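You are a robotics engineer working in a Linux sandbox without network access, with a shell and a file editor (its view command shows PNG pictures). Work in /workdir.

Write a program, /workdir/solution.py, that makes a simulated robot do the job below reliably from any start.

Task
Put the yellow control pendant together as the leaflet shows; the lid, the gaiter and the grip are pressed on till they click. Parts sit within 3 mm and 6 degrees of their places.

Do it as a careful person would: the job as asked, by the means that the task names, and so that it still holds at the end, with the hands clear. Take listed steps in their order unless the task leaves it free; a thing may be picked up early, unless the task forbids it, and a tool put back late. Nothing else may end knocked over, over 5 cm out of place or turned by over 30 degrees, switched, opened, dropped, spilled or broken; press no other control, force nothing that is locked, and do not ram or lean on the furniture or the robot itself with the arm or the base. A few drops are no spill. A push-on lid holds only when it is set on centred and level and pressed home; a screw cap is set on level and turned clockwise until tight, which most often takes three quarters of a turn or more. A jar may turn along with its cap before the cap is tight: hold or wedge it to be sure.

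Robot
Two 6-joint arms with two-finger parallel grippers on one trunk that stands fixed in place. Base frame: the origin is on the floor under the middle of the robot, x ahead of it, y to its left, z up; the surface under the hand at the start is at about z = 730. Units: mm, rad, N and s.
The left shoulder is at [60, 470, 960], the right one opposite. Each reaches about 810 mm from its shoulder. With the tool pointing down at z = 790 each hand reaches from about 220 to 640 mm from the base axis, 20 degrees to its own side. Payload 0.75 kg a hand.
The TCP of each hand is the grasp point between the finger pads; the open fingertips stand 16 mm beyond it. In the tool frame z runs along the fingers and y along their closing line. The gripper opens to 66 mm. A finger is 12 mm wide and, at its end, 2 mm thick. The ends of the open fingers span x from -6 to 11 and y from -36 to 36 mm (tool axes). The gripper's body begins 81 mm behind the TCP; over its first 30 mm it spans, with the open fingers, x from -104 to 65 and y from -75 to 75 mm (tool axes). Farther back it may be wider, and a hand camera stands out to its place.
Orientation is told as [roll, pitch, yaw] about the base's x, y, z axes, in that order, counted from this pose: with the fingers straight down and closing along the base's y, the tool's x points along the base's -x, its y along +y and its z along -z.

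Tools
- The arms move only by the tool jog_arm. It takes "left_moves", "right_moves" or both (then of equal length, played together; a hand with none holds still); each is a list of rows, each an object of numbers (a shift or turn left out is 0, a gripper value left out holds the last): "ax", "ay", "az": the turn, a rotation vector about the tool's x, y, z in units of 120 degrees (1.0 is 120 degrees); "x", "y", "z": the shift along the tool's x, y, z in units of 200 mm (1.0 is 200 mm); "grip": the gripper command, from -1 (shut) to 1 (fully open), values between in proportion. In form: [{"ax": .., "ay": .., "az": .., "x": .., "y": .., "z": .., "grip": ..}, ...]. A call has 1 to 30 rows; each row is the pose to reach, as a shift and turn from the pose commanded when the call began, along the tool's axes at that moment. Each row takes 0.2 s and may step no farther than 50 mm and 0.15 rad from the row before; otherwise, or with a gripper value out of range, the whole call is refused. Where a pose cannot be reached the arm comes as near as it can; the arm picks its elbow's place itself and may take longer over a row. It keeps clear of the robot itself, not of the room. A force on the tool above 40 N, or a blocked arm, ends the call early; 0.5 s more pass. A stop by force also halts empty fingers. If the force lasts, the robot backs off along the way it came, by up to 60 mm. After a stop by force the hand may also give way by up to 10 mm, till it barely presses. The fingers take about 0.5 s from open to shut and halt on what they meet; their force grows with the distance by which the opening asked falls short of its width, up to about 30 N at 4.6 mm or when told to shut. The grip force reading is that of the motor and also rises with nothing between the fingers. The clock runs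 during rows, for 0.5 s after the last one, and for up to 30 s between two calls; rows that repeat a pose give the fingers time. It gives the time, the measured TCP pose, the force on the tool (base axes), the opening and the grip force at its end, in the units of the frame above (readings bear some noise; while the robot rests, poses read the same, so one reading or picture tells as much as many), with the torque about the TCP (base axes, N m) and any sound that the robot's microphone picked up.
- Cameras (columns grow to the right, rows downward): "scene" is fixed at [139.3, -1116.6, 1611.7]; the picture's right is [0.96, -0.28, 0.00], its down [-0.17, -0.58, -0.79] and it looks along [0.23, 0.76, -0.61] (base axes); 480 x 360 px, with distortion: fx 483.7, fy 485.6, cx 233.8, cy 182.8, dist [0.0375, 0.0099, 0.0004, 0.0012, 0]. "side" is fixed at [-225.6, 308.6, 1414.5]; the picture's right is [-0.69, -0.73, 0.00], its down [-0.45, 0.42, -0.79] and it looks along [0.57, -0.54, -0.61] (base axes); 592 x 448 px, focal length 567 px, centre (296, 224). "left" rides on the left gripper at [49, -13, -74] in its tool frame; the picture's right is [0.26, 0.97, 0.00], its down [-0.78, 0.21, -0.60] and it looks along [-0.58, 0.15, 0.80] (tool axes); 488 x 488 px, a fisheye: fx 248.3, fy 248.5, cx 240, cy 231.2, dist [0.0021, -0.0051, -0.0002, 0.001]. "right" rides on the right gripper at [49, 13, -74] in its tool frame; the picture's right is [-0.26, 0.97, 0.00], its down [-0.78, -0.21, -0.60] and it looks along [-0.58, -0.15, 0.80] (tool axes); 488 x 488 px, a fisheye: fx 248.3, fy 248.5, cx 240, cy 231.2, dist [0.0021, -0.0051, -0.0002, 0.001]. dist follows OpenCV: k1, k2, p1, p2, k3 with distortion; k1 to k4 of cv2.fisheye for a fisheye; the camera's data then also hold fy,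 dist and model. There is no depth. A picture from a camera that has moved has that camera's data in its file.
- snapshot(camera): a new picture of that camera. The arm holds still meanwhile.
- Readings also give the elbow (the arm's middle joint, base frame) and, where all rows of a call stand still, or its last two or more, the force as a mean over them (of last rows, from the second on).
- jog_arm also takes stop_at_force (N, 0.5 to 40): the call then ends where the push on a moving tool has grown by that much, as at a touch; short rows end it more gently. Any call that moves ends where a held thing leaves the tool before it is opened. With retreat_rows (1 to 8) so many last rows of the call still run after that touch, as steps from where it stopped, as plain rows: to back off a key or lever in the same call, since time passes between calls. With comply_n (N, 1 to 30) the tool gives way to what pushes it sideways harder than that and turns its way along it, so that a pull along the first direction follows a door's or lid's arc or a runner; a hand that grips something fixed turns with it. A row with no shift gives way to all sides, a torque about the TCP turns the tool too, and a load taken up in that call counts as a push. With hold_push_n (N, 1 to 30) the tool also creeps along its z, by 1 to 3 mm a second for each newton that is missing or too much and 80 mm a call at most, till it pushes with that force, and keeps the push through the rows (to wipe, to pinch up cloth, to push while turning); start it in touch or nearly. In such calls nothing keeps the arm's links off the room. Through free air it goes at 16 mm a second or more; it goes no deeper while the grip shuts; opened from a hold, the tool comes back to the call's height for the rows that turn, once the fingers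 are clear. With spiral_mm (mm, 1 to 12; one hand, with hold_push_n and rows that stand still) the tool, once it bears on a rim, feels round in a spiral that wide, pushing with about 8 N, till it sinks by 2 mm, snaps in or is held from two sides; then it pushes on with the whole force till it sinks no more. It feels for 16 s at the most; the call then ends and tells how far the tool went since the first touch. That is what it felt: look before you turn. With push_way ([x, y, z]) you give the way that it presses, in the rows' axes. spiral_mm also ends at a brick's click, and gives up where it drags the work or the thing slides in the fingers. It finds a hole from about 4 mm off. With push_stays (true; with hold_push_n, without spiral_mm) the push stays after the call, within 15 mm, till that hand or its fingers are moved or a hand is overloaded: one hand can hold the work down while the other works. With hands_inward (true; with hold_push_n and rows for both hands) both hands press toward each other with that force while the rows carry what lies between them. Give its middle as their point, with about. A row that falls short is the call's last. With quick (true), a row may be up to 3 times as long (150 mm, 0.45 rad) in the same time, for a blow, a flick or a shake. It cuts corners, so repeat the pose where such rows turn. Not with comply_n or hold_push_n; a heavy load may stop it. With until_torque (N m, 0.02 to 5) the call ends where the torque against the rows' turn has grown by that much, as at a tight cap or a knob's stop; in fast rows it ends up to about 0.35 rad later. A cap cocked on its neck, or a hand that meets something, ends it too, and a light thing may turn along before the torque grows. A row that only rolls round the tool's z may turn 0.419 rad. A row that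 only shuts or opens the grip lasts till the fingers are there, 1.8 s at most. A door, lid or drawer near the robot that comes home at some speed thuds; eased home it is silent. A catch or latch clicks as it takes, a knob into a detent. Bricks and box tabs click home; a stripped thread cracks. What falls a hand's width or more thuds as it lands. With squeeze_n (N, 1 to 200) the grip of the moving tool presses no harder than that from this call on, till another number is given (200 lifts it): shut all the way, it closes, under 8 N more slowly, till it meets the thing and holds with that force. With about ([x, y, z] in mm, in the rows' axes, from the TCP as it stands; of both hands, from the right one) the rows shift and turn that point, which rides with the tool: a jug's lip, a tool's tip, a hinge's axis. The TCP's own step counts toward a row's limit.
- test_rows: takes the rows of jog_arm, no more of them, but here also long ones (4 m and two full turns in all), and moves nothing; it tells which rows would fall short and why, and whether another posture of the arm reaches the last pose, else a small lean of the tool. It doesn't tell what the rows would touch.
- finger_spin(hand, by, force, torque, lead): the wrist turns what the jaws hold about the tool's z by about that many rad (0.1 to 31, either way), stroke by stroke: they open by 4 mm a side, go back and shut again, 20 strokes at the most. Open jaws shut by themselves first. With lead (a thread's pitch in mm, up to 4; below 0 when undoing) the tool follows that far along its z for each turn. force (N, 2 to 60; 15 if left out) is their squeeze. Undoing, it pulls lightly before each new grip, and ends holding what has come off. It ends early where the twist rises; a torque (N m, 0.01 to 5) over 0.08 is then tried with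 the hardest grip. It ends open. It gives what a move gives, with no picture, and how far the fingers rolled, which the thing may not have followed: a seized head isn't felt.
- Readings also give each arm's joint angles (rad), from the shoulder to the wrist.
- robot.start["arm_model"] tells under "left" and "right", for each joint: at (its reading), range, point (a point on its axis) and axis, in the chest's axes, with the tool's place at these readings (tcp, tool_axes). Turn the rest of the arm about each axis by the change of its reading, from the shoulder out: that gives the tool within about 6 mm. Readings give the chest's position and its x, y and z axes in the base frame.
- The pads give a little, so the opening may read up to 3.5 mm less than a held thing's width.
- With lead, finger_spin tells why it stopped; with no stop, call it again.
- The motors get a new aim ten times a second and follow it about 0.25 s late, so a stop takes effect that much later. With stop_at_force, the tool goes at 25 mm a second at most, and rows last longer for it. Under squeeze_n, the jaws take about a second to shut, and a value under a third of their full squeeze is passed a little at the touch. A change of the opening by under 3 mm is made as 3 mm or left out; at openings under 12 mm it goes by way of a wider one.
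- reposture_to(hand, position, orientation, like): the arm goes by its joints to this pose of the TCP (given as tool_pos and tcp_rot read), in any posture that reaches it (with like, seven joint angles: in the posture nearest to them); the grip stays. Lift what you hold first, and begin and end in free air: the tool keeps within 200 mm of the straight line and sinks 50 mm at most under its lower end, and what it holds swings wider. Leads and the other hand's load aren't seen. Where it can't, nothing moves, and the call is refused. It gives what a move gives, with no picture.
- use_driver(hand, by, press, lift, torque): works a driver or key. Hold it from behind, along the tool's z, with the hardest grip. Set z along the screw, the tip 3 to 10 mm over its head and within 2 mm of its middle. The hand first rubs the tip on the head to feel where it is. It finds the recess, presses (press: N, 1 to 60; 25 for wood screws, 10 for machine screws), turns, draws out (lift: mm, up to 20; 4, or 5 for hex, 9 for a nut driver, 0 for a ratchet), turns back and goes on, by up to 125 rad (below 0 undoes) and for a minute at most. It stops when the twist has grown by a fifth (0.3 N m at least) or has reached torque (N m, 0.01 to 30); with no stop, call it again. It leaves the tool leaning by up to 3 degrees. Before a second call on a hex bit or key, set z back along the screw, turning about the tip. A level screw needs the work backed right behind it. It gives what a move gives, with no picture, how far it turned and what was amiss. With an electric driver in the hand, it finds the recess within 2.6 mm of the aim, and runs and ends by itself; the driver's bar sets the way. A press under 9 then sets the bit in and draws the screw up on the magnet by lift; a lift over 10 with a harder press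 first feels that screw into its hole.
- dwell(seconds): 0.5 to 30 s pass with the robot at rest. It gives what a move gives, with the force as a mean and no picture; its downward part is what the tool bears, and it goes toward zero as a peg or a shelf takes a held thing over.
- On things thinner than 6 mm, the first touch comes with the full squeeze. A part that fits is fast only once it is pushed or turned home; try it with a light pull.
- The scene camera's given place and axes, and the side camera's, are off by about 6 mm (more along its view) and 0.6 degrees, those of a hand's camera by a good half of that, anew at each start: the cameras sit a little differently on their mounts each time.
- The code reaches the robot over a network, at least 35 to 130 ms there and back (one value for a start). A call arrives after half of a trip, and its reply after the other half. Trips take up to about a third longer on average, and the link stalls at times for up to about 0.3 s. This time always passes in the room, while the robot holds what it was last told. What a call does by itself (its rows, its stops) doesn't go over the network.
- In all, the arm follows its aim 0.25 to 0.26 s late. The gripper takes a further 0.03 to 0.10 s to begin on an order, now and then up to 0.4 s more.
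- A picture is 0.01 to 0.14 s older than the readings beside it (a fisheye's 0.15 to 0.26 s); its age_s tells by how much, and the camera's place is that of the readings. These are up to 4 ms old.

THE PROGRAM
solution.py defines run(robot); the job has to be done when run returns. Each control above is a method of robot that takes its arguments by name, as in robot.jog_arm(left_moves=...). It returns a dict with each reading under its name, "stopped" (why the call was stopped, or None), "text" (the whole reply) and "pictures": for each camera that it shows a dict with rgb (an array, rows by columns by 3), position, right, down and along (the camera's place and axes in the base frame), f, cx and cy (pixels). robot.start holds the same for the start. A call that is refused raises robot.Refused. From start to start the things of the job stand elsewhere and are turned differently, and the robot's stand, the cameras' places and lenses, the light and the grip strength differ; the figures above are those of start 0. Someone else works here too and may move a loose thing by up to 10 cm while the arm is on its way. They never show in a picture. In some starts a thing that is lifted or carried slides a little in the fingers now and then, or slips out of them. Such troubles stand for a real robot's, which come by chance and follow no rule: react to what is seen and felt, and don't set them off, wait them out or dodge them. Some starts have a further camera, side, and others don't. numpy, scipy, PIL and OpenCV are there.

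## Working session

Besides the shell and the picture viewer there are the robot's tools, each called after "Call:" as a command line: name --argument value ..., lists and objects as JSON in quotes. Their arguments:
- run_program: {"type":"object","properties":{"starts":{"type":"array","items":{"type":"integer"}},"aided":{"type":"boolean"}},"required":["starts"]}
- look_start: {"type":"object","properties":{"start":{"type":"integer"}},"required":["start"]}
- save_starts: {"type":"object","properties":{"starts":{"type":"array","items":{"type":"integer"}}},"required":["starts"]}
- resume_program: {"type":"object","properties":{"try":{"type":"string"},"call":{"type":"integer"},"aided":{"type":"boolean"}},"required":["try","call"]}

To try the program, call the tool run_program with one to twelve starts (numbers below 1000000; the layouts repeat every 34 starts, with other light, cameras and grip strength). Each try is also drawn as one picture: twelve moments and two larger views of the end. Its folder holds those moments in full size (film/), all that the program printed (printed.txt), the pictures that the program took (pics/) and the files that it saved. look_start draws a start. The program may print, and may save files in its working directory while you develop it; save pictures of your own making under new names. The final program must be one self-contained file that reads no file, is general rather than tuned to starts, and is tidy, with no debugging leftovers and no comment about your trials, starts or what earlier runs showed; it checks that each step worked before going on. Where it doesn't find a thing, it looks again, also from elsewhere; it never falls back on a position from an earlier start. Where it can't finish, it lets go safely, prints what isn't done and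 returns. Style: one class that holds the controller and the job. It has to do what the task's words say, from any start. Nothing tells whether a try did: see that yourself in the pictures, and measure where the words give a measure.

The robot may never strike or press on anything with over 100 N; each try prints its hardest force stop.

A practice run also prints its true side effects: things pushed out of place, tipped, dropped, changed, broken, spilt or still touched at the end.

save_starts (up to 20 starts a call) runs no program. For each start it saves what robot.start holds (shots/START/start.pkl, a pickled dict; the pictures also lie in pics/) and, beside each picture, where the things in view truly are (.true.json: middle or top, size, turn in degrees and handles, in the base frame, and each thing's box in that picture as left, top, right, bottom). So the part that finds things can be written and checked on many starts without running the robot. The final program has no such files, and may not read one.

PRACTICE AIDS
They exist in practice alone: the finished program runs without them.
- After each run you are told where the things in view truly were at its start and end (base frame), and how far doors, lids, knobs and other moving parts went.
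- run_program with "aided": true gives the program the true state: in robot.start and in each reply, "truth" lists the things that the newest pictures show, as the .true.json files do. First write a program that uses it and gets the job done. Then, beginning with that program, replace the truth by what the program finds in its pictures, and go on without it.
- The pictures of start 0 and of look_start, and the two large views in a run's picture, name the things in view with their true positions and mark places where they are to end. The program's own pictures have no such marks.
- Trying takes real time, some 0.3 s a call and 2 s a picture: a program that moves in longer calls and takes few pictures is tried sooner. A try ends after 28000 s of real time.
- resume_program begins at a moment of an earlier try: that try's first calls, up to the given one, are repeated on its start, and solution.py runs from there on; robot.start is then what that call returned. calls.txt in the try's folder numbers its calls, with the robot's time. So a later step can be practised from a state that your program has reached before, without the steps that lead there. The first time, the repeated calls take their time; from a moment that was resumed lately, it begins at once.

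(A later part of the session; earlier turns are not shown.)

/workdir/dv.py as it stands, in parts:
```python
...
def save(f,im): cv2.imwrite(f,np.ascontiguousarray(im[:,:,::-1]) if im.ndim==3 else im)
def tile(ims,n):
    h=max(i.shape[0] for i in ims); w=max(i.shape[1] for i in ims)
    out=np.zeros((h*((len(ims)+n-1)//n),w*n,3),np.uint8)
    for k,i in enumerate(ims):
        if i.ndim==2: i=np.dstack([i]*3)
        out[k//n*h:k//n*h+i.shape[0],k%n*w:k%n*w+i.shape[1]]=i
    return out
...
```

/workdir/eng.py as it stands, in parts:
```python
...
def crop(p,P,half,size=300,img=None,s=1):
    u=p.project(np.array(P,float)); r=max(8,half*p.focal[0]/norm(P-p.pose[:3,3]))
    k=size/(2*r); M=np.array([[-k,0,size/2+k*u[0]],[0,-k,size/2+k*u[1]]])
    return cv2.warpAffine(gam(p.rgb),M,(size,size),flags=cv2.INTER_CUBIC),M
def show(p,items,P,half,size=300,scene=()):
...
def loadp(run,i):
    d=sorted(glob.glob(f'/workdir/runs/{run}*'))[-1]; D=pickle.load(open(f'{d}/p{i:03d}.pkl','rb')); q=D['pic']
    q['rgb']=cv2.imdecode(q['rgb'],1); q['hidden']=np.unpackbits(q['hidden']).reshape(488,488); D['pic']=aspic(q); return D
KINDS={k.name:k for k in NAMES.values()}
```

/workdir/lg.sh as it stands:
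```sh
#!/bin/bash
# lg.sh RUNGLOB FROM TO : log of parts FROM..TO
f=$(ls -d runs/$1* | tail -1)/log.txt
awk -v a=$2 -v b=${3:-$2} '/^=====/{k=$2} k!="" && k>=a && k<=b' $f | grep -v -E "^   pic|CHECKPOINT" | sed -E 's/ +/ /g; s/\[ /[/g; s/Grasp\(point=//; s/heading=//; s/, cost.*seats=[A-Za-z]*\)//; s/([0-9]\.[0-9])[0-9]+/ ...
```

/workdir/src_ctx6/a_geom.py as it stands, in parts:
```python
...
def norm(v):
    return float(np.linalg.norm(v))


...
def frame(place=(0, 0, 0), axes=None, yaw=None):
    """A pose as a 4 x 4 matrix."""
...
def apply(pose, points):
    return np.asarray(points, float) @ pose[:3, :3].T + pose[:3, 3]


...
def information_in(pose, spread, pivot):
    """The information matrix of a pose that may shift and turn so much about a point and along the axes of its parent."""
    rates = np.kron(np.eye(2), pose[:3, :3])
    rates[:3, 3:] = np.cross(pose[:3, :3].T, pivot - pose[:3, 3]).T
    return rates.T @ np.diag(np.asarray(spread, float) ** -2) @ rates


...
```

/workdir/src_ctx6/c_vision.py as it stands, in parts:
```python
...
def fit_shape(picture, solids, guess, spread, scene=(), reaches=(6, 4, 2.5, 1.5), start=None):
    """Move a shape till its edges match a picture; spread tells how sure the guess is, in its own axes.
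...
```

```bash
cd /workdir && ./lg.sh 031_start108 3 3 | tail -n +36 | head -24; ./lg.sh 031_start106 7 7 | head -80; grep -n -E "^   pic|=====" runs/031_start108/log.txt | sed -n '/===== 3/,$p' | head -8
```

```text
 MOVED damper ring [425.0, -133.0, 773.0] 37.0 34 -> [426.0, -140.0, 753.0] -81.0 90
[416.5] locate case 0.7 0.7 [-0.0 -0.2 -0.2 -2.7 -1.0 0.2]
[416.5] SEAT damper ring 0 [0. 0. -0. -0. 0. -0.] TRUE [-7.6 9.8 1.1] yaw -1 tilt 90 at [426.0, -140.0, 753.0]
[416.5] perch 0.2 18.2
[416.5] perch 0.1 28.8
[416.5] perch 0.1 28.2
[416.5] perch 0.0 28.2
[416.5] perch 0.0 29.2
[416.5] perch 0.1 29.3
[416.5] travel right [447.4 -130.7 835.7] 1 30.0
[420.8] locate case 0.7 0.7 [-0.6 -0.1 -0. -1.1 1.3 -0.4]
[420.8] SEAT damper ring 0 [0. 0. 0. 0. -0. -0.] TRUE [-7.6 9.8 1.1] yaw -1 tilt 90 at [426.0, -140.0, 753.0]
[420.8] perch 0.0 30.7
[420.8] perch 0.0 31.0
[420.8] perch 0.0 28.3
[420.8] perch 0.0 31.2
[420.8] perch 0.0 29.3
[420.8] travel right [439.7 -147.3 835.6] 1 30.0
[424.9] locate case 0.7 0.7 [0.6 0.0 -0.2 0.2 -0.3 -0.2]
[424.9] SEAT damper ring 0.0 [0. 0.0 -0.0 -0.0 0. -0. ] TRUE [-7.6 9.8 1.1] yaw -1 tilt 90 at [426.0, -140.0, 753.0]
[424.9] perch 0.2 5.5
[424.9] perch 0.2 27.5
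[424.9] perch 0.2 26.9
[424.9] perch 0.0 29.4
===== 7 lid cpu 42
[685.4] PLAN lid right 0.9 (0, 0, 6.3), -1.5, width=54 10.0 None
[685.4] travel right [265.7 92.0 787.6] 1 24.5
[691.0] locate lid 0.8 0.8 [-0.0 0.8 -0.6 -0.4 -4.5 1.1]
[702.1] at grasp [-0.7 -1.4 -1.1] [-0.5 -4.5 0.4]
[703.5] closed 53.4 29.9 [-0.1 -0.1 -1.1] [-1.2 -3.1 1.1 ]
[705.0] load 0.7 [-0.8 -0.0 0.5 -1.2 3.5 0.8] 53.4
[705.0] travel right [382.9 -150.3 864.8] 2 28.7
[711.7] load 0.7 [-0.0 -0. -0.0 0.7 0.3 0.2] 53.4
[711.7] locate case 0.7 0.7 [-1.1 -0.4 -0.7 1.5 -0.2 3.4]
[721.8] load 0.7 [-0.2 0.0 -0.0 1.6 -0.2 -0.1] 53.4
[721.8] locate case 0.4 0.4 [0.4 -0.1 -0.0 0.2 0.0 -3.0]
[727.5] lined up [-0.0 -0.3 12.8] [-0.4 -1.7 4.2]
[728.5] down 9 [-0.0 -0.2 8.7] [0.2 -0.5 0.2] 53.4
[729.5] step 1.4 [0. -0.4 7.4] [0.3 -1. 0.1] 53.4
[730.6] step 1.4 [-0.1 0.0 6.7] [-0.6 -0.2 -0.1] 53.4
[731.6] step 1.4 [-0.2 -0.2 5.4] [0.3 0. 0.5] 53.4
[732.6] step 1.4 [0.0 -0.1 5.2] [0.7 1. 2.2] 53.4
[733.7] step 1.4 [0.0 -0.1 4.9] [-0.6 -0.3 3.3] 53.4
[739.9] wiggle 6 [0.3 0.1 4.7] [-1.8 -1.9 4.3] 53.4
[740.9] step 0.8 [0.2 0.1 4.7] [0.4 -0.6 4.1] 53.4
[747.1] wiggle 5 [-0.0 0.2 4.8] [-1.6 -3.5 5.2] 53.4
[748.2] step 0.8 [0.0 0.2 4.7] [-2.3 -2.8 6.6] 53.4
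[754.4] wiggle 4 [0.0 0.4 4.6] [-2.9 -1.5 5.1] 53.4
[755.4] step 0.8 [0.1 0.4 4.6] [-3.3 -2.3 6.9] 53.4
[761.7] wiggle 3 [0.2 0.5 4.6] [-0.9 -2.2 9.5] 53.4
[762.7] step 0.8 [0.2 0.5 4.6] [-0.6 -0.7 11.2] 53.4
[768.9] wiggle 2 [0.2 0.5 4.5] [-0.2 0.2 10.4] 53.4
[769.9] step 0.8 [0.2 0.5 4.5] [0.3 0.7 12.4] 53.4
[776.2] wiggle 1 [0.1 0.5 4.6] [-1. -2.1 11. ] 53.4
[777.2] step 0.8 [0.1 0.5 4.7] [-2.8 -2.8 10. ] 53.4
[783.4] wiggle 0 [0.1 0.5 4.4] [-2.1 -1.5 8.2] 53.4
[784.5] step 0.8 [0.3 0.6 4.4] [-3.7 -3. 10.4] 53.4
[803.8] load 0.7 [-0.3 0.0 -0. 0.5 21.4 -3.2] 53.4
[803.8] locate case 0.4 0.4 [-0.7 0.2 0.1 0.1 -1.8 -1.4]
[819.3] lined up [0.5 1.0 13.8] [-0.1 6.4 2.7]
[820.3] down 9 [0.7 1.1 9.6] [-0.3 -0.1 1.7] 53.4
[821.4] step 1.4 [0.7 1.1 9.3] [0.2 -1. 2. ] 53.4
[822.4] step 1.4 [1.1 1.2 8.8] [-0.5 -0.1 3.2] 53.4
[823.4] step 1.4 [0.3 0.6 6.4 ] [-1.2 -1.4 1.5] 53.4
[824.5] step 1.4 [0.2 0.6 6. ] [-2.3 -1.1 5.9] 53.4
[830.7] wiggle 6 [-0.0 0.4 4.3] [0.5 -0.1 5.7] 53.4
[831.7] step 0.8 [-0.0 0.5 4.2] [0.8 -0.4 5.8] 53.4
[837.9] wiggle 5 [-0.4 0.6 4.3] [-0.2 0.2 3.1] 53.4
[839.0] step 1.4 [-0.4 0.6 4.2] [-1.8 -2.3 5.1] 53.4
[845.2] wiggle 4 [-0.0 0.9 4.2] [-2.2 -2.4 6.3] 53.4
[846.2] step 0.8 [-0.0 0.9 4.2] [-1.4 -1.2 6.5] 53.4
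[852.5] wiggle 3 [-0.2 0.9 4.1] [0.3 0.7 7.8] 53.4
[853.5] step 0.8 [-0.2 0.9 4.1] [0.6 0.3 8.1] 53.4
[859.7] wiggle 2 [0.1 1.2 4.4] [-1.4 -2.8 9.2] 53.4
[860.7] step 0.8 [0.1 1.1 4.4] [-3. -2.2 8.3] 53.4
[867.0] wiggle 1 [-0.0 0.8 4.4] [-2.8 -3.2 8.4] 53.4
[868.0] step 0.8 [-0.0 0.8 4.4] [-3.3 -3.1 7.6] 53.4
[874.2] wiggle 0 [0.2 0.9 4.3] [-0.9 0.7 12.4] 53.4
[875.3] step 0.8 [0.2 1.0 4.4] [-1.3 -0.2 14. ] 53.4
[884.8] load 0.7 [-0.0 -0. 0.0 -1.3 16.4 -0.6] 53.4
[884.8] locate case 0.4 0.4 [-0.2 -0.2 -0.3 1.0 -1.1 2.4]
[888.1] lined up [-0.2 0.3 13.7] [-3.1 5.3 -0.5]
[889.2] down 9 [-0.4 0.0 8.6 ] [-0.2 0.4 0.4] 53.4
[890.2] step 1.4 [-0.4 0.3 7. ] [0.8 1.4 1.9] 53.4
[891.2] step 1.4 [-0.8 0.7 5.4 ] [0.1 1.6 -0.3] 53.4
[892.2] step 1.4 [-0.6 0.8 4.8 ] [0.4 1.4 4.3] 53.4
[893.3] step 0.8 [-0.6 0.8 4.7 ] [0.1 1.8 5.3] 53.4
[899.5] wiggle 6 [-0.5 1. 4.7] [0.3 -0.5 4.4] 53.4
[900.5] step 0.8 [-0.5 1. 4.7] [0. -0.1 5.2] 53.4
[906.8] wiggle 5 [-0.5 1.1 4.5 ] [-0.1 -0.4 6.8] 53.4
[907.8] step 0.8 [-0.4 1.1 4.5 ] [-1.1 -0.4 8.3] 53.4
[914.0] wiggle 4 [-0.5 1.3 4.6 ] [0.7 -2.3 7.7] 53.4
[915.0] step 0.8 [-0.5 1.3 4.6] [0.2 -0.3 7.7] 53.4
[921.3] wiggle 3 [-0.5 1.5 4.4] [-0.7 -0.4 8.3] 53.4
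[922.3] step 0.8 [-0.5 1.5 4.4] [0. 1.4 9. ] 53.4
[928.5] wiggle 2 [-0.2 1.4 4.8 ] [0.9 0.7 8. ] 53.4
[929.6] step 0.8 [-0.2 1.4 4.7 ] [-0.8 -1.5 7.2] 53.4
[935.8] wiggle 1 [-0.3 1.6 4.6] [-1.1 0.4 9.4] 53.4
[936.8] step 0.8 [-0.2 1.5 4.7] [-0.5 0.6 10. ] 53.4
[943.1] wiggle 0 [-0.1 1.6 4.7] [-1.7 -2.1 11.2] 53.4
[944.1] step 0.8 [-0.0 1.6 4.7] [-0.7 -1.9 11.8] 53.4
[944.1] TROUBLE the lid does not go into its seat TRUE [0. 0. 12.2] yaw 0 tilt 1 at [449.0, -123.0, 791.0]
[944.1] travel right [315.3 -0.7 776.0] 5 30.0
[950.8] load 0.8 [-0.2 0.0 -0.0 0.0 19.5 -0.3] 53.4
226:===== 3 damper ring cpu 28
229:   pic 45 call 193
234:   pic 46 call 201
237:   pic 47 call 203
240:   pic 48 call 207
263:   pic 49 call 232
267:   pic 50 call 236
277:   pic 51 call 238
```

```bash
cd /workdir && cat kv.py; cat pv.py; for s in 106 107 108 109 110 111; do echo "== $s"; awk '/^=====/{k=$3" "$4; first=1} /\] step/{last=$0} /\] wiggle/{if(first){print k, last; first=0}} /\] end/{print "   ",k, last, $0}' runs/031_start$s/log.txt | sed -E 's/ +/ /g; s/\[ /[/g; s/([0-9]\.[0-9])[0-9]+/\1/g; s/\[[0-9.]*\] (step [0-9.]*|end)//g' | cut -c1-110 | head -24; done
```

```text
# kv.py kindname half size run:pic ... : held part / seated part overlay
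from eng import *
import sys
kind=KINDS[sys.argv[1]]; half=float(sys.argv[2]); size=int(sys.argv[3]); ims=[]
for a in sys.argv[4:]:
    run,i=a.split(':'); D=loadp(run,int(i)); p=D['pic']
    scene=[(KINDS[n].solids,T) for n,T in D['things']+D['placed'] if T is not None and KINDS[n] is not kind]
    if D['load']: T=D['tool']@D['load'][1]; pr=information_in(D['load'][1],(1.5,.3,.7,.01,.04,.02),FINGERTIP)
    else: T=[T for n,T in D['things'] if n==kind.name][0]; pr=(1,1,1,.02,.02,.02)
    T2,ag,_=fit_shape(p,kind.solids,T,pr,scene,NEAR)
    im=show(p,[(kind.solids,T2)],apply(T2,[0,0,kind.height/2]),half,size,scene); cv2.putText(im,'%s %.2f'%(a[-8:],ag),(4,16),0,.5,(255,255,0),1); ims.append(im)
dv.save('v/a.png',dv.tile(ims,min(len(ims),max(1,1400//size))))
# pv.py RUN size ids... : raw pictures (turned upright)
from eng import *
import sys
size=int(sys.argv[2]); ims=[]
for a in sys.argv[3:]:
    run,i=a.split(':') if ':' in a else (sys.argv[1],a)
    D=loadp(run,int(i)); im=cv2.resize(gam(D['pic'].rgb)[::-1,::-1][50:,25:463],(size,size),interpolation=cv2.INTER_AREA); cv2.putText(im,a,(4,16),0,.5,(255,255,0),1); ims.append(im)
dv.save('v/a.png',dv.tile(ims,min(len(ims),max(1,1400//size))))
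== 106
slot grommet  [0.3 0.3 16.1] [1.8 0.1 4. ] 13.6
 slot grommet  [0.5 0.2 -0.6] [1.5 0.3 2.6] 13.6  [0.6 0.3 -0.4]
slot grommet  [-0.1 0.5 15.7] [-1.3 -1.5 4.4] 13.6
 slot grommet  [-1.1 0.2 -0.8] [-1.5 -1.9 3.4] 13.6  [-1.0 0.3 -0.5]
 damper ring  [0.5 -0.0 11.0] [-0.3 -1. 2.6] 14.5  [0.5 -0.0 11.0]
damper ring  [0.4 0.7 23.2 ] [-0.6 -0.8 4.8] 13.8
 damper ring  [0.0 0.7 12.5] [-1.4 -2.2 4.4] 14.5  [-0.5 0.7 12.8]
 joystick board  [-0.2 0.2 0.6] [-1.1 -1.4 5.2] 20.9  [-0.3 0.2 0.5]
 keypad cpu  [0.4 0.0 -0.1] [-0.3 -0.5 4.9] 14.5  [0.4 0.1 -0.1]
gasket cpu  [-1.2 1. 4.5] [-0.8 -1.1 5.5] 53.4
 gasket cpu  [-0.5 0.9 2.3 ] [-1.7 -1.8 6.2] 53.4  [0.3 -0.0 1.6]
lid cpu  [0.0 -0.1 4.9] [-0.6 -0.3 3.3] 53.4
 lid cpu  [0.1 0.5 3.7 ] [-0.5 -1.5 9. ] 53.4  [0.0 0.2 3.8]
 lid cpu  [0.2 0.1 3.5] [-0.1 -0.7 6. ] 53.4  [0.2 0.2 3.4]
 lid cpu  [0.5 -0.5 2.6] [-1.2 -0.3 3.9] 53.4  [0.6 -0.1 2.4]
 lid cpu  [0.4 -0.1 3.4 ] [0.8 0.9 8.7] 53.4  [-0.3 -0.3 2.5]
 lid cpu  [-0.4 0.2 -1.2] [0. -1.1 1.8] 48.3  [-0.4 0.1 -2.9]
 lid cpu  [-0.0 -0.2 2.1 ] [-1.5 -0.9 3.5] 53.4  [-0.1 -0.5 3.3]
 lid cpu  [0.6 1.1 3.8] [-1.7 -2. 12.3] 53.4  [0.4 1.4 4.9]
== 107
 slot grommet  [-0.0 -0.2 0.5] [-0.9 -2. 5.2] 13.5  [0.0 -0.2 0.3]
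slot grommet  [-0.2 0.3 16.2] [-0.4 -0.3 4.3] 13.5
 slot grommet  [0.4 -0.6 -1.3] [1. -0.4 2. ] 13.5  [0.6 -0.7 -1.0]
 damper ring  [-0.1 1.0 12.6] [-0.1 -1. 1.8] 14.6  [-0.4 1.1 12.7]
 damper ring  [0.3 0.6 13.4] [0.3 -0.1 5.3] 15.0  [0.2 0.6 13.4]
 joystick board  [-0.1 0.5 0.7] [0.4 -0.9 4.3] 21.1  [-0.1 0.4 0.6 ]
 keypad cpu  [-0.5 -0.3 -0.5] [-1. -0.7 3.6] 14.6  [-0.6 -0.6 -0.4]
keypad cpu  [-0.1 0.1 4.6] [0.9 -0.1 3.5] 14.4
 keypad cpu  [0.5 0.8 2.0] [1.2 -0.2 8.1] 14.6  [0.3 0.9 2.2]
== 108
slot grommet  [-0.4 0.1 16.3] [0. -1.2 3.3] 13.5
 slot grommet  [0.4 -0.4 -0.5] [1.5 -0.5 2.5] 13.8  [0.4 -0.5 -0.2]
slot grommet  [0.2 0.2 17.0] [-0.1 -0.9 4.4] 13.5
 slot grommet  [0.2 -0.2 -0.9] [-0.4 -1.4 3.2] 13.5  [0.2 -0.3 -0.8]
damper ring  [0.8 -0.1 22.3] [0.5 -1. 4.3] 14.8
 damper ring  [1.5 -0.5 11.9] [0.2 -1.6 2.4] 15.5  [2.0 -0.7 12.0]
damper ring  [-0.7 0.8 23.7] [-0.1 -1.2 4.8] 14.5
 damper ring  [-3.4 0.7 12.4] [-1.6 -2.7 5.3] 14.2  [-3.4 0.7 12.4]
== 109
 slot grommet  [0.1 0.9 -1. ] [1.5 -0.1 2.2] 13.5  [0.1 1.2 -0.9]
slot grommet  [0.1 1.0 16.4] [-0.4 -1.1 5.8] 13.5
 slot grommet  [-0.6 -0.5 -1.1] [-1.5 -2.2 1.5] 13.5  [-0.7 -0.6 -1.0]
damper ring  [-0.8 -0.5 23.8] [0.1 -2.2 5.5] 14.4
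 damper ring  [0.3 1.3 11.7] [0.1 0.1 1.6] 15.0  [0.3 1.3 11.7]
 damper ring  [0.5 1.4 11.3 ] [1. 1. 1.7] 14.6  [0.4 1.3 11.3]
 joystick board  [-0.6 0.3 1.1] [-1.1 -0.9 4.8] 21.1  [-0.6 0.2 0.9]
 keypad cpu  [-0.2 0.2 -0.7] [0.1 0.6 1.6] 14.4  [-0.9 0.6 -0.4 ]
gasket cpu  [-0.8 1.5 3.4] [-1.3 -1.6 4.3] 53.4
 gasket cpu  [-1.0 0.0 0.3] [-1.9 -2.3 3.6] 53.4  [-2.2 0.3 0.3]
lid cpu  [0.3 0.5 8.7] [-1. -0.8 4.7] 53.4
 lid cpu  [-2.4 -0.2 2.6] [-2.5 -4.8 4.4] 53.4  [-2.8 -0.4 0.4]
 gaiter cpu  [-0.7 0.8 0.1] [-1.9 -0.8 5.5] 13.1  [-1.0 0.1 -0.7]
 collar cpu  [-0.5 0.6 -0.2] [0. -1.3 8.9] 49.8  [-0.6 0.6 -0.3]
 grip cpu  [-0.4 0.2 -0.1] [-0.8 -1.2 4.3] 24.1  [-0.6 -0.0 -1.4]
== 110
slot grommet  [-0.1 -0.5 17.5] [-0.2 -0.4 6.1] 13.6
 slot grommet  [0.3 -0.1 0.0] [-0.8 -1.6 5.1] 13.3  [0.3 -0.1 -0.0]
 slot grommet  [-0.6 0.2 -1.3] [-1. -1.3 3.4] 13.6  [-0.5 0.2 -1.2]
 damper ring  [-0.2 0.0 10.6] [0.4 -1.2 1.4] 15.6  [-0.5 -0.0 10.5]
damper ring  [0.8 -0. 22.4 ] [0. -1.7 4.4] 13.6
 damper ring  [0.6 -0.3 12.0] [0.8 -1.8 2.4] 14.5  [-0.4 0.0 13.3]
 joystick board  [0.1 0.5 -0.1] [-2.5 -3. 4.8] 20.9  [0.1 0.4 -0.1]
 keypad cpu  [-0.8 -0.7 -0.5] [-0.2 -0.4 0.6] 14.5  [-0.8 -0.9 -0.5]
gasket cpu  [-0.7 0.3 3.9] [-1. -2. 5.4] 53.4
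 gasket cpu  [-0.3 -0.0 0.5] [-0.5 -0.7 5.2] 53.4  [-0.3 -0.0 0.2]
 lid cpu  [0.5 0.4 2.4] [-2.2 -2.3 4.5] 53.4  [0.2 -0.0 0.6]
gaiter cpu  [-1.3 2.1 5.0] [-0.2 -0.2 4.8] 12.4
 gaiter cpu  [-0.4 2.6 2.1] [2.2 0.4 3.8] 12.4  [-0.1 2.8 1.1]
 collar cpu  [-0.9 -0.0 -0.7 ] [-0.2 0.3 2.2] 48.8  [-0.5 -0.0 0.5]
grip cpu  [0.5 0.7 10.3] [-0.1 -0.9 3.6] 23.2
 grip cpu  [0.2 0.8 -0.5] [-0.7 -0.9 3.2] 23.2  [-0.2 0.5 -1.4]
== 111
 slot grommet  [-0.7 0.9 -0.5] [-0.6 -1.5 1.5] 13.4  [-0.6 0.9 -0.3]
 slot grommet  [-0.4 0.5 -0.3] [-1.5 -1.3 6.4] 13.4  [-0.3 0.5 -0.2]
damper ring  [0.9 2.0 24.8] [1.3 0.8 4.8] 14.0
 damper ring  [1.3 0.4 10.1 ] [-0.4 -2. 1.9] 14.6  [1.4 0.4 10.1]
damper ring  [-0.6 -0.1 23.9] [-1.8 -0.8 5.2] 14.6
 damper ring  [0.6 -0.2 16.0] [-0.9 -2.8 5.4] 14.6  [0.8 -0.3 16.1]
 joystick board  [-0.0 0.2 0.3] [-0.1 -1.1 4.7] 21.0  [-0.0 0.2 0.3]
 keypad cpu  [-1.7 -0.3 -0.0] [-0.8 -1.2 3.7] 14.3  [-1.6 -0.0 -0.6]
gasket cpu  [-2.0 1.5 4.3] [-0.9 -1.6 5.4] 53.2
 gasket cpu  [0.0 0.8 0.4] [0.7 0.3 6.4] 53.5  [-0. 0.4 1.3]
 lid cpu  [-0.0 0.4 2.3] [0.3 -0.2 3.9] 53.5  [0.2 0.8 0.7]
 gaiter cpu  [0.1 0.8 1.4] [0.6 0.8 3.9] 12.6  [0.4 1.5 0.4]
 collar cpu  [-0.3 1.2 -0.6] [-0.1 0.4 2.3] 49.3  [-0.6 1.5 0.1 ]
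grip cpu  [0.6 0.9 9.5] [0.4 -1. 5. ] 22.7
 grip cpu  [0.7 0.8 -0.2] [-0.3 -1.1 4.8] 22.7  [0.8 0.3 -1.7]
```

```bash
cd /workdir && ./lg.sh 031_start107 0 10 | grep -B5 -A4 SLIP; ./lg.sh 031_start110 4 4 | grep -B6 -A12 SLIP; ./lg.sh 031_start107 4 5 | grep -v step | head -70
```

```text
[114.6] closed 13.5 19.1 [-0.0 1.7 -1.5] [-1.1 -2.1 1.2]
[116.1] load 0.8 [-0.2 0.0 0.0 -2.3 -0.5 -1.9] 13.5
[116.1] travel right [413.2 -21.8 811.0] 2 30.0
 STOP 56 stopped in row 7 (right hand): the held thing left the tool; the commanded pose is now the measured one
 WIDTH 56 right 13.5 -> 0.0 0.1 t 118.7
[118.7] SLIP slot grommet [272.8 -79.6 837.5]
[118.7] TROUBLE the slot grommet slipped out of the fingers TRUE [52.3 -177. 3.2] yaw 4 tilt 1 at [245.0, -90.0, 768.0]
[118.7] travel right [260.0 -102.5 936.6] 1 30.0
 MOVED slot grommet [245.0, -90.0, 768.0] -80.0 1 -> [248.0, -87.0, 739.0] -71.0 0
[121.3] find slot grommet 0.8 err [3. -4. -0.] yaw -2 tilt 0/0
[314.3] locate joystick board 0.8 0.8 [-0.7 0.8 -0.2 7.4 7.1 -5.4]
[323.6] at grasp [0.9 -0.3 0.6] [1.2 0.3 1. ]
[324.5] at grasp [0.1 0.2 -2.7] [-1. 1.1 1.2]
[325.9] closed 20.9 33.2 [0.1 0.2 -2.7] [-2.0 1.1 2.1]
 STOP 200 stopped in row 4 (left hand): the held thing left the tool; the commanded pose is now the measured one
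 WIDTH 200 left 20.9 -> 0.0 25.8 t 327.4
[327.4] SLIP joystick board [472.2 155.5 796.6 ]
[327.4] TROUBLE the joystick board slipped out of the fingers TRUE [-373.8 -13.5 -20.5] yaw -11 tilt 7 at [475.0, 192.0, 775.0]
[327.4] travel left [330. 300. 950.] 1 30.0
[331.4] travel right [310.7 -346.8 934.0] 1 30.0
 MOVED joystick board [475.0, 192.0, 775.0] -102.0 7 -> [439.0, 189.0, 767.0] -122.0 0
[332.9] find joystick board 0.0 err [-249. -790. 7.] yaw -102 tilt 2/0
[332.9] travel right [330. -330. 950.] 1 30.0
[335.0] travel left [522.0 150.0 935.2] 1 30.0
[338.0] SHORT [2.5 -0.8 15.7 -0.0 0.0 0.0] [-0.6 0.8 0.6 -0. 1.6 -0.3 ]
[338.9] travel left [305.6 132.7 935.2] 1 30.0
[341.4] travel left [330. 300. 950.] 1 30.0
[343.6] travel right [274.8 -141.1 934.0] 1 30.0
[346.0] travel right [504.9 -149.9 930.4] 1 30.0
===== 4 joystick board cpu 34
[390.4] PLAN joystick board left 0.2 (36.0, 0, 5.5), 3.1, width=22 0 [306.3 -30.8]
[390.4] travel right [330. -330. 950.] 1 30.0
[399.6] travel left [410.2 208.1 863.6 ] 1 30.0
[402.2] locate joystick board 0.8 0.8 [-1.8 2.0 -0.5 17.5 2.0 -19.0]
[414.3] at grasp [0.4 0.2 -0.7] [-0.4 -1.2 1.5]
[415.7] closed 20.9 33.1 [-0.4 0.7 -1.2] [-0.3 0.0 1.7]
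[417.1] load 0.8 [0.6 1.3 -0.1 13.3 3.8 -3.8] 20.9
[417.1] travel left [323.7 -0.1 775.1] 2 20.5
[424.9] load 0.7 [0.0 -0.1 -0.0 -2.3 0.3 -0.4] 20.9
[432.2] aside [1.0 -1.3 5.3] [-2.5 2.9 7. ]
[436.1] PLAN joystick board right -0.3 (36.0, 0, 5.5), 0.0, width=22 0 None
[436.1] travel left [330. 300. 950.] 1 30.0
[446.0] travel right [327.3 -2.3 845.5 ] 1 30.0
 MOVED joystick board [302.0, -26.0, 785.0] 60.0 1 -> [304.0, -30.0, 767.0] 60.0 0
[449.9] locate joystick board 0.8 0.8 [-1.0 1.3 -0.4 0.4 -9.3 0.3]
 WIDTH 239 right 38.0 -> 37.6 0.1 t 453.2
[457.0] at grasp [0.3 0.9 -0.6] [-2.3 -3.9 1.3]
[458.5] closed 21.1 32.8 [0.3 1.5 -0.8] [-1.6 -3.1 0.4]
 WIDTH 243 right 21.1 -> 6.7 33.3 t 460.1
[460.1] load 0.7 [-0.0 1.3 -27.9 -15.1 2.9 24.1] 6.7
[460.1] travel right [425.4 -146.0 843.8 ] 2 30.0
[469.0] load 0.5 [0.2 0.1 -0.5 1.9 -7.1 5.3] 6.7
[469.0] locate case 0.6 0.6 [0.5 -0.0 -0.5 0.7 0.3 -0.0]
[469.0] TROUBLE the joystick board has slid too far in the fingers TRUE [2. -0.2 34.5] yaw 0 tilt 1 at [424.0, -111.0, 830.0]
[469.0] travel right [328.3 -2.1 803.4] 2 30.0
[479.3] load 0.7 [0.3 -0.1 -0.1 3.2 -4.0 -1.8] 6.7
[486.6] aside [0.6 0.5 0.2] [0. -0.9 6.2]
[491.0] PLAN joystick board right -0.3 (36.0, 0, 5.5), 0.0, width=22 0 None
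[491.0] travel right [326.9 -0.1 845.5 ] 1 30.0
 MOVED joystick board [302.0, -29.0, 792.0] 60.0 1 -> [304.0, -28.0, 767.0] 60.0 0
[493.8] locate joystick board 0.8 0.8 [-1.2 -0.2 -0.5 3.5 -9.0 1.7]
[501.0] at grasp [1.3 2.7 1.2] [-0.3 -0.7 -0.2]
[502.0] at grasp [0.5 1.9 -1.1] [-0.6 -1.9 1.1]
[503.4] closed 21.1 33.1 [0.8 2.7 -1.2 ] [0.2 -0.5 2.3]
[504.9] load 0.7 [0.2 0.4 1.1 -18.4 15.2 -3.6] 21.1
[504.9] travel right [428.0 -146.1 814.2] 2 30.0
[513.6] load 0.7 [0.2 0.2 -0.0 7.4 2.9 0.2] 21.1
[513.6] locate case 0.5 0.5 [-0.3 -0.0 0.3 -0.9 -1.0 0.0]
[519.2] load 0.6 [0.0 -0.0 0.0 -3.9 3.1 -0.6] 21.1
[519.2] locate case 0.5 0.5 [-0.0 0.1 0.0 -0.1 -0.9 -0.2]
[522.5] lined up [-0.2 0.2 21.9] [-6.5 6.2 -1.8]
[523.6] down 16.5 [-0.1 0.4 17.1] [1. 0.2 0.4] 21.1
[533.9] load 0.6 [0.0 -0.0 -0.1 1.0 -0.1 -0.3] 21.1
[533.9] end [-0.1 0.4 0.6 ]
[539.7] locate case 0.6 0.6 [-0.2 -0.0 -0.1 3.8 1.7 1.2]
[539.7] SEAT joystick board 0.5 [-0.6 -0.0 0.1 -7.1 -1.5 4.6] TRUE [0. 0. -0.5] yaw 0 tilt 0 at [424.0, -109.0, 795.0]
===== 5 keypad cpu 44
[539.7] PLAN keypad right -0.3 (12, 0, 15.5), 1.5, width=16 0 None
[539.7] travel right [488.1 -269.0 797.8] 3 30.0
[547.1] locate keypad 0.5 0.5 [-2.2 -0.7 0.3 -0.0 0.1 -14.1]
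[556.2] at grasp [0.2 -0.3 -0.2] [1. -0.7 0.8]
[558.5] closed 14.6 12.6 [-0.0 -0.4 -0.7] [0.8 0.1 2.0]
[559.9] load 0.6 [0.4 -0.5 0.5 -6.9 -3.6 3.2] 14.6
[559.9] travel right [425.0 -97.7 870.6] 2 27.0
[567.6] load 0.2 [-0.0 0.1 0.3 3.4 -9.0 -5.1] 14.6
[567.6] locate case 0.6 0.6 [0.8 0.0 -0.6 -0.0 0.2 -2.6]
[576.6] load 0.4 [-0.3 -0.0 0.3 -0.8 10.4 2.9] 14.6
[576.6] locate case 0.6 0.6 [0.0 0.0 0.2 -4.6 1.1 1.2]
[580.1] lined up [0.0 0. 8.1 ] [1.3 -7.0 0.5]
[581.2] down 6 [-0.9 -0.6 4.6] [-1.1 -0.4 0.3] 14.6
[585.3] load 0.4 [0.3 -0.0 0.1 -4.1 -12.4 0.8] 14.6
[585.3] end [-0.6 -0.6 -0.4]
[591.0] locate case 0.6 0.6 [-0.0 -0.2 -0.2 1.6 0.5 -1.1]
[591.0] SEAT keypad 0.5 [-0.3 0.5 0.2 3.4 1.3 -0.0] TRUE [1.5 -0.3 0.3] yaw 0 tilt 0 at [421.0, -85.0, 774.0]
[591.0] perch 0.7 10.8
[591.0] TROUBLE the keypad lies askew TRUE [1.5 -0.3 0.3] yaw 0 tilt 0 at [421.0, -85.0, 774.0]
[591.0] PLAN keypad right -0.3 (12, 0, 15.5), 1.5, width=16 0 None
[591.0] travel right [423.3 -97.2 837.5] 1 30.0
[594.5] locate keypad 0.7 0.7 [-0.4 -0.2 -0.0 0.0 -0.0 1.5]
```

```bash
cd /workdir && grep -n -E "^   pic|SEAT keypad" runs/031_start107/log.txt | grep -B1 "SEAT keypad" | head -4; cat > sv2.py <<'EOF'
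# sv2.py kind half size run:pic... : raw crop + overlay at the goal pose (true case-relative), and at best perch
from eng import *
import sys
kind=KINDS[sys.argv[1]]; half=float(sys.argv[2]); size=int(sys.argv[3]); ims=[]
SE={'keypad':[(KEYS,0,30)],'gasket':[(0,0,44)],'damper ring':[(-62,0,16),(62,0,16)],'slot grommet':[(-90,0,26),(90,0,26)],'joystick board':[(0,0,28)],'lid':[(0,0,41)],'gaiter':[(36,0,52)],'collar':[(36,0,55)],'grip':[(36,0,88)]}
for a in sys.argv[4:]:
    run,i=a.split(':'); D=loadp(run,int(i)); p=D['pic']
    C=[T for n,T in D['things'] if n=='case'][0]
    G=min((C@frame(s) for s in SE[kind.name]),key=lambda G:norm((G-D['tool'])[:2,3]))
    scene=[(KINDS[n].solids,T) for n,T in D['things']+D['placed'] if T is not None and KINDS[n] is not kind]
    T2,ag,_=fit_shape(p,kind.solids,G,information_in(G,SEATED,G[:3,3]),scene,NEAR)
    P=apply(G,[0,0,kind.height/2])
    ims.append(crop(p,P,half,size)[0])
    im=show(p,[(kind.solids,T2)],P,half,size,scene); cv2.putText(im,'%s %.2f'%(a[-8:],ag),(4,16),0,.5,(255,255,0),1); ims.append(im)
dv.save('v/a.png',dv.tile(ims,min(len(ims),max(1,1400//size))))
EOF
for s in 106 107 109 110 111; do grep -E "^   pic|SEAT keypad" runs/031_start$s/log.txt | grep -B1 "SEAT keypad" | head -2 | tr '\n' ' ' | cut -c1-170; echo; done
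```

```text
343:   pic 66 call 319
345:[591.0] SEAT keypad 0.591 [-0.34  0.51  0.21  3.4   1.35 -0.05] TRUE [ 1.5 -0.3  0.3] yaw 0 tilt 0 at [421.0, -85.0, 774.0]
--
405:   pic 77 call 380
   pic 60 call 306 [553.7] SEAT keypad 0.671 [-0.34  0.43  0.04  2.15  0.9  -1.05] TRUE [ 1.3 -0.2  0.3] yaw 0 tilt 0 at [458.0, -145.0, 774.0] 

   pic 66 call 319 [591.0] SEAT keypad 0.591 [-0.34  0.51  0.21  3.4   1.35 -0.05] TRUE [ 1.5 -0.3  0.3] yaw 0 tilt 0 at [421.0, -85.0, 774.0] 

   pic 61 call 319 [593.5] SEAT keypad 0.61 [-0.5   0.6  -0.01  2.69 -4.91 -2.82] TRUE [-0.2  0.8  0.3] yaw 0 tilt 0 at [403.0, -73.0, 774.0] 

   pic 67 call 305 [504.2] SEAT keypad 0.415 [-0.44 -0.64  0.1   1.17 -0.53 -1.61] TRUE [-0.1 -0.1  0.3] yaw 2 tilt 0 at [482.0, -156.0, 774.0] 

   pic 59 call 301 [535.2] SEAT keypad 0.6 [-0.14  0.56  0.33  9.61  1.73  2.45] TRUE [ 0.6 -0.9  0.3] yaw 0 tilt 0 at [420.0, -95.0, 774.0] 
```

```bash
cd /workdir && python sv2.py keypad 36 345 031_start107:66 031_start110:67 031_start106:60 031_start111:59
```

```text
(no output)
```

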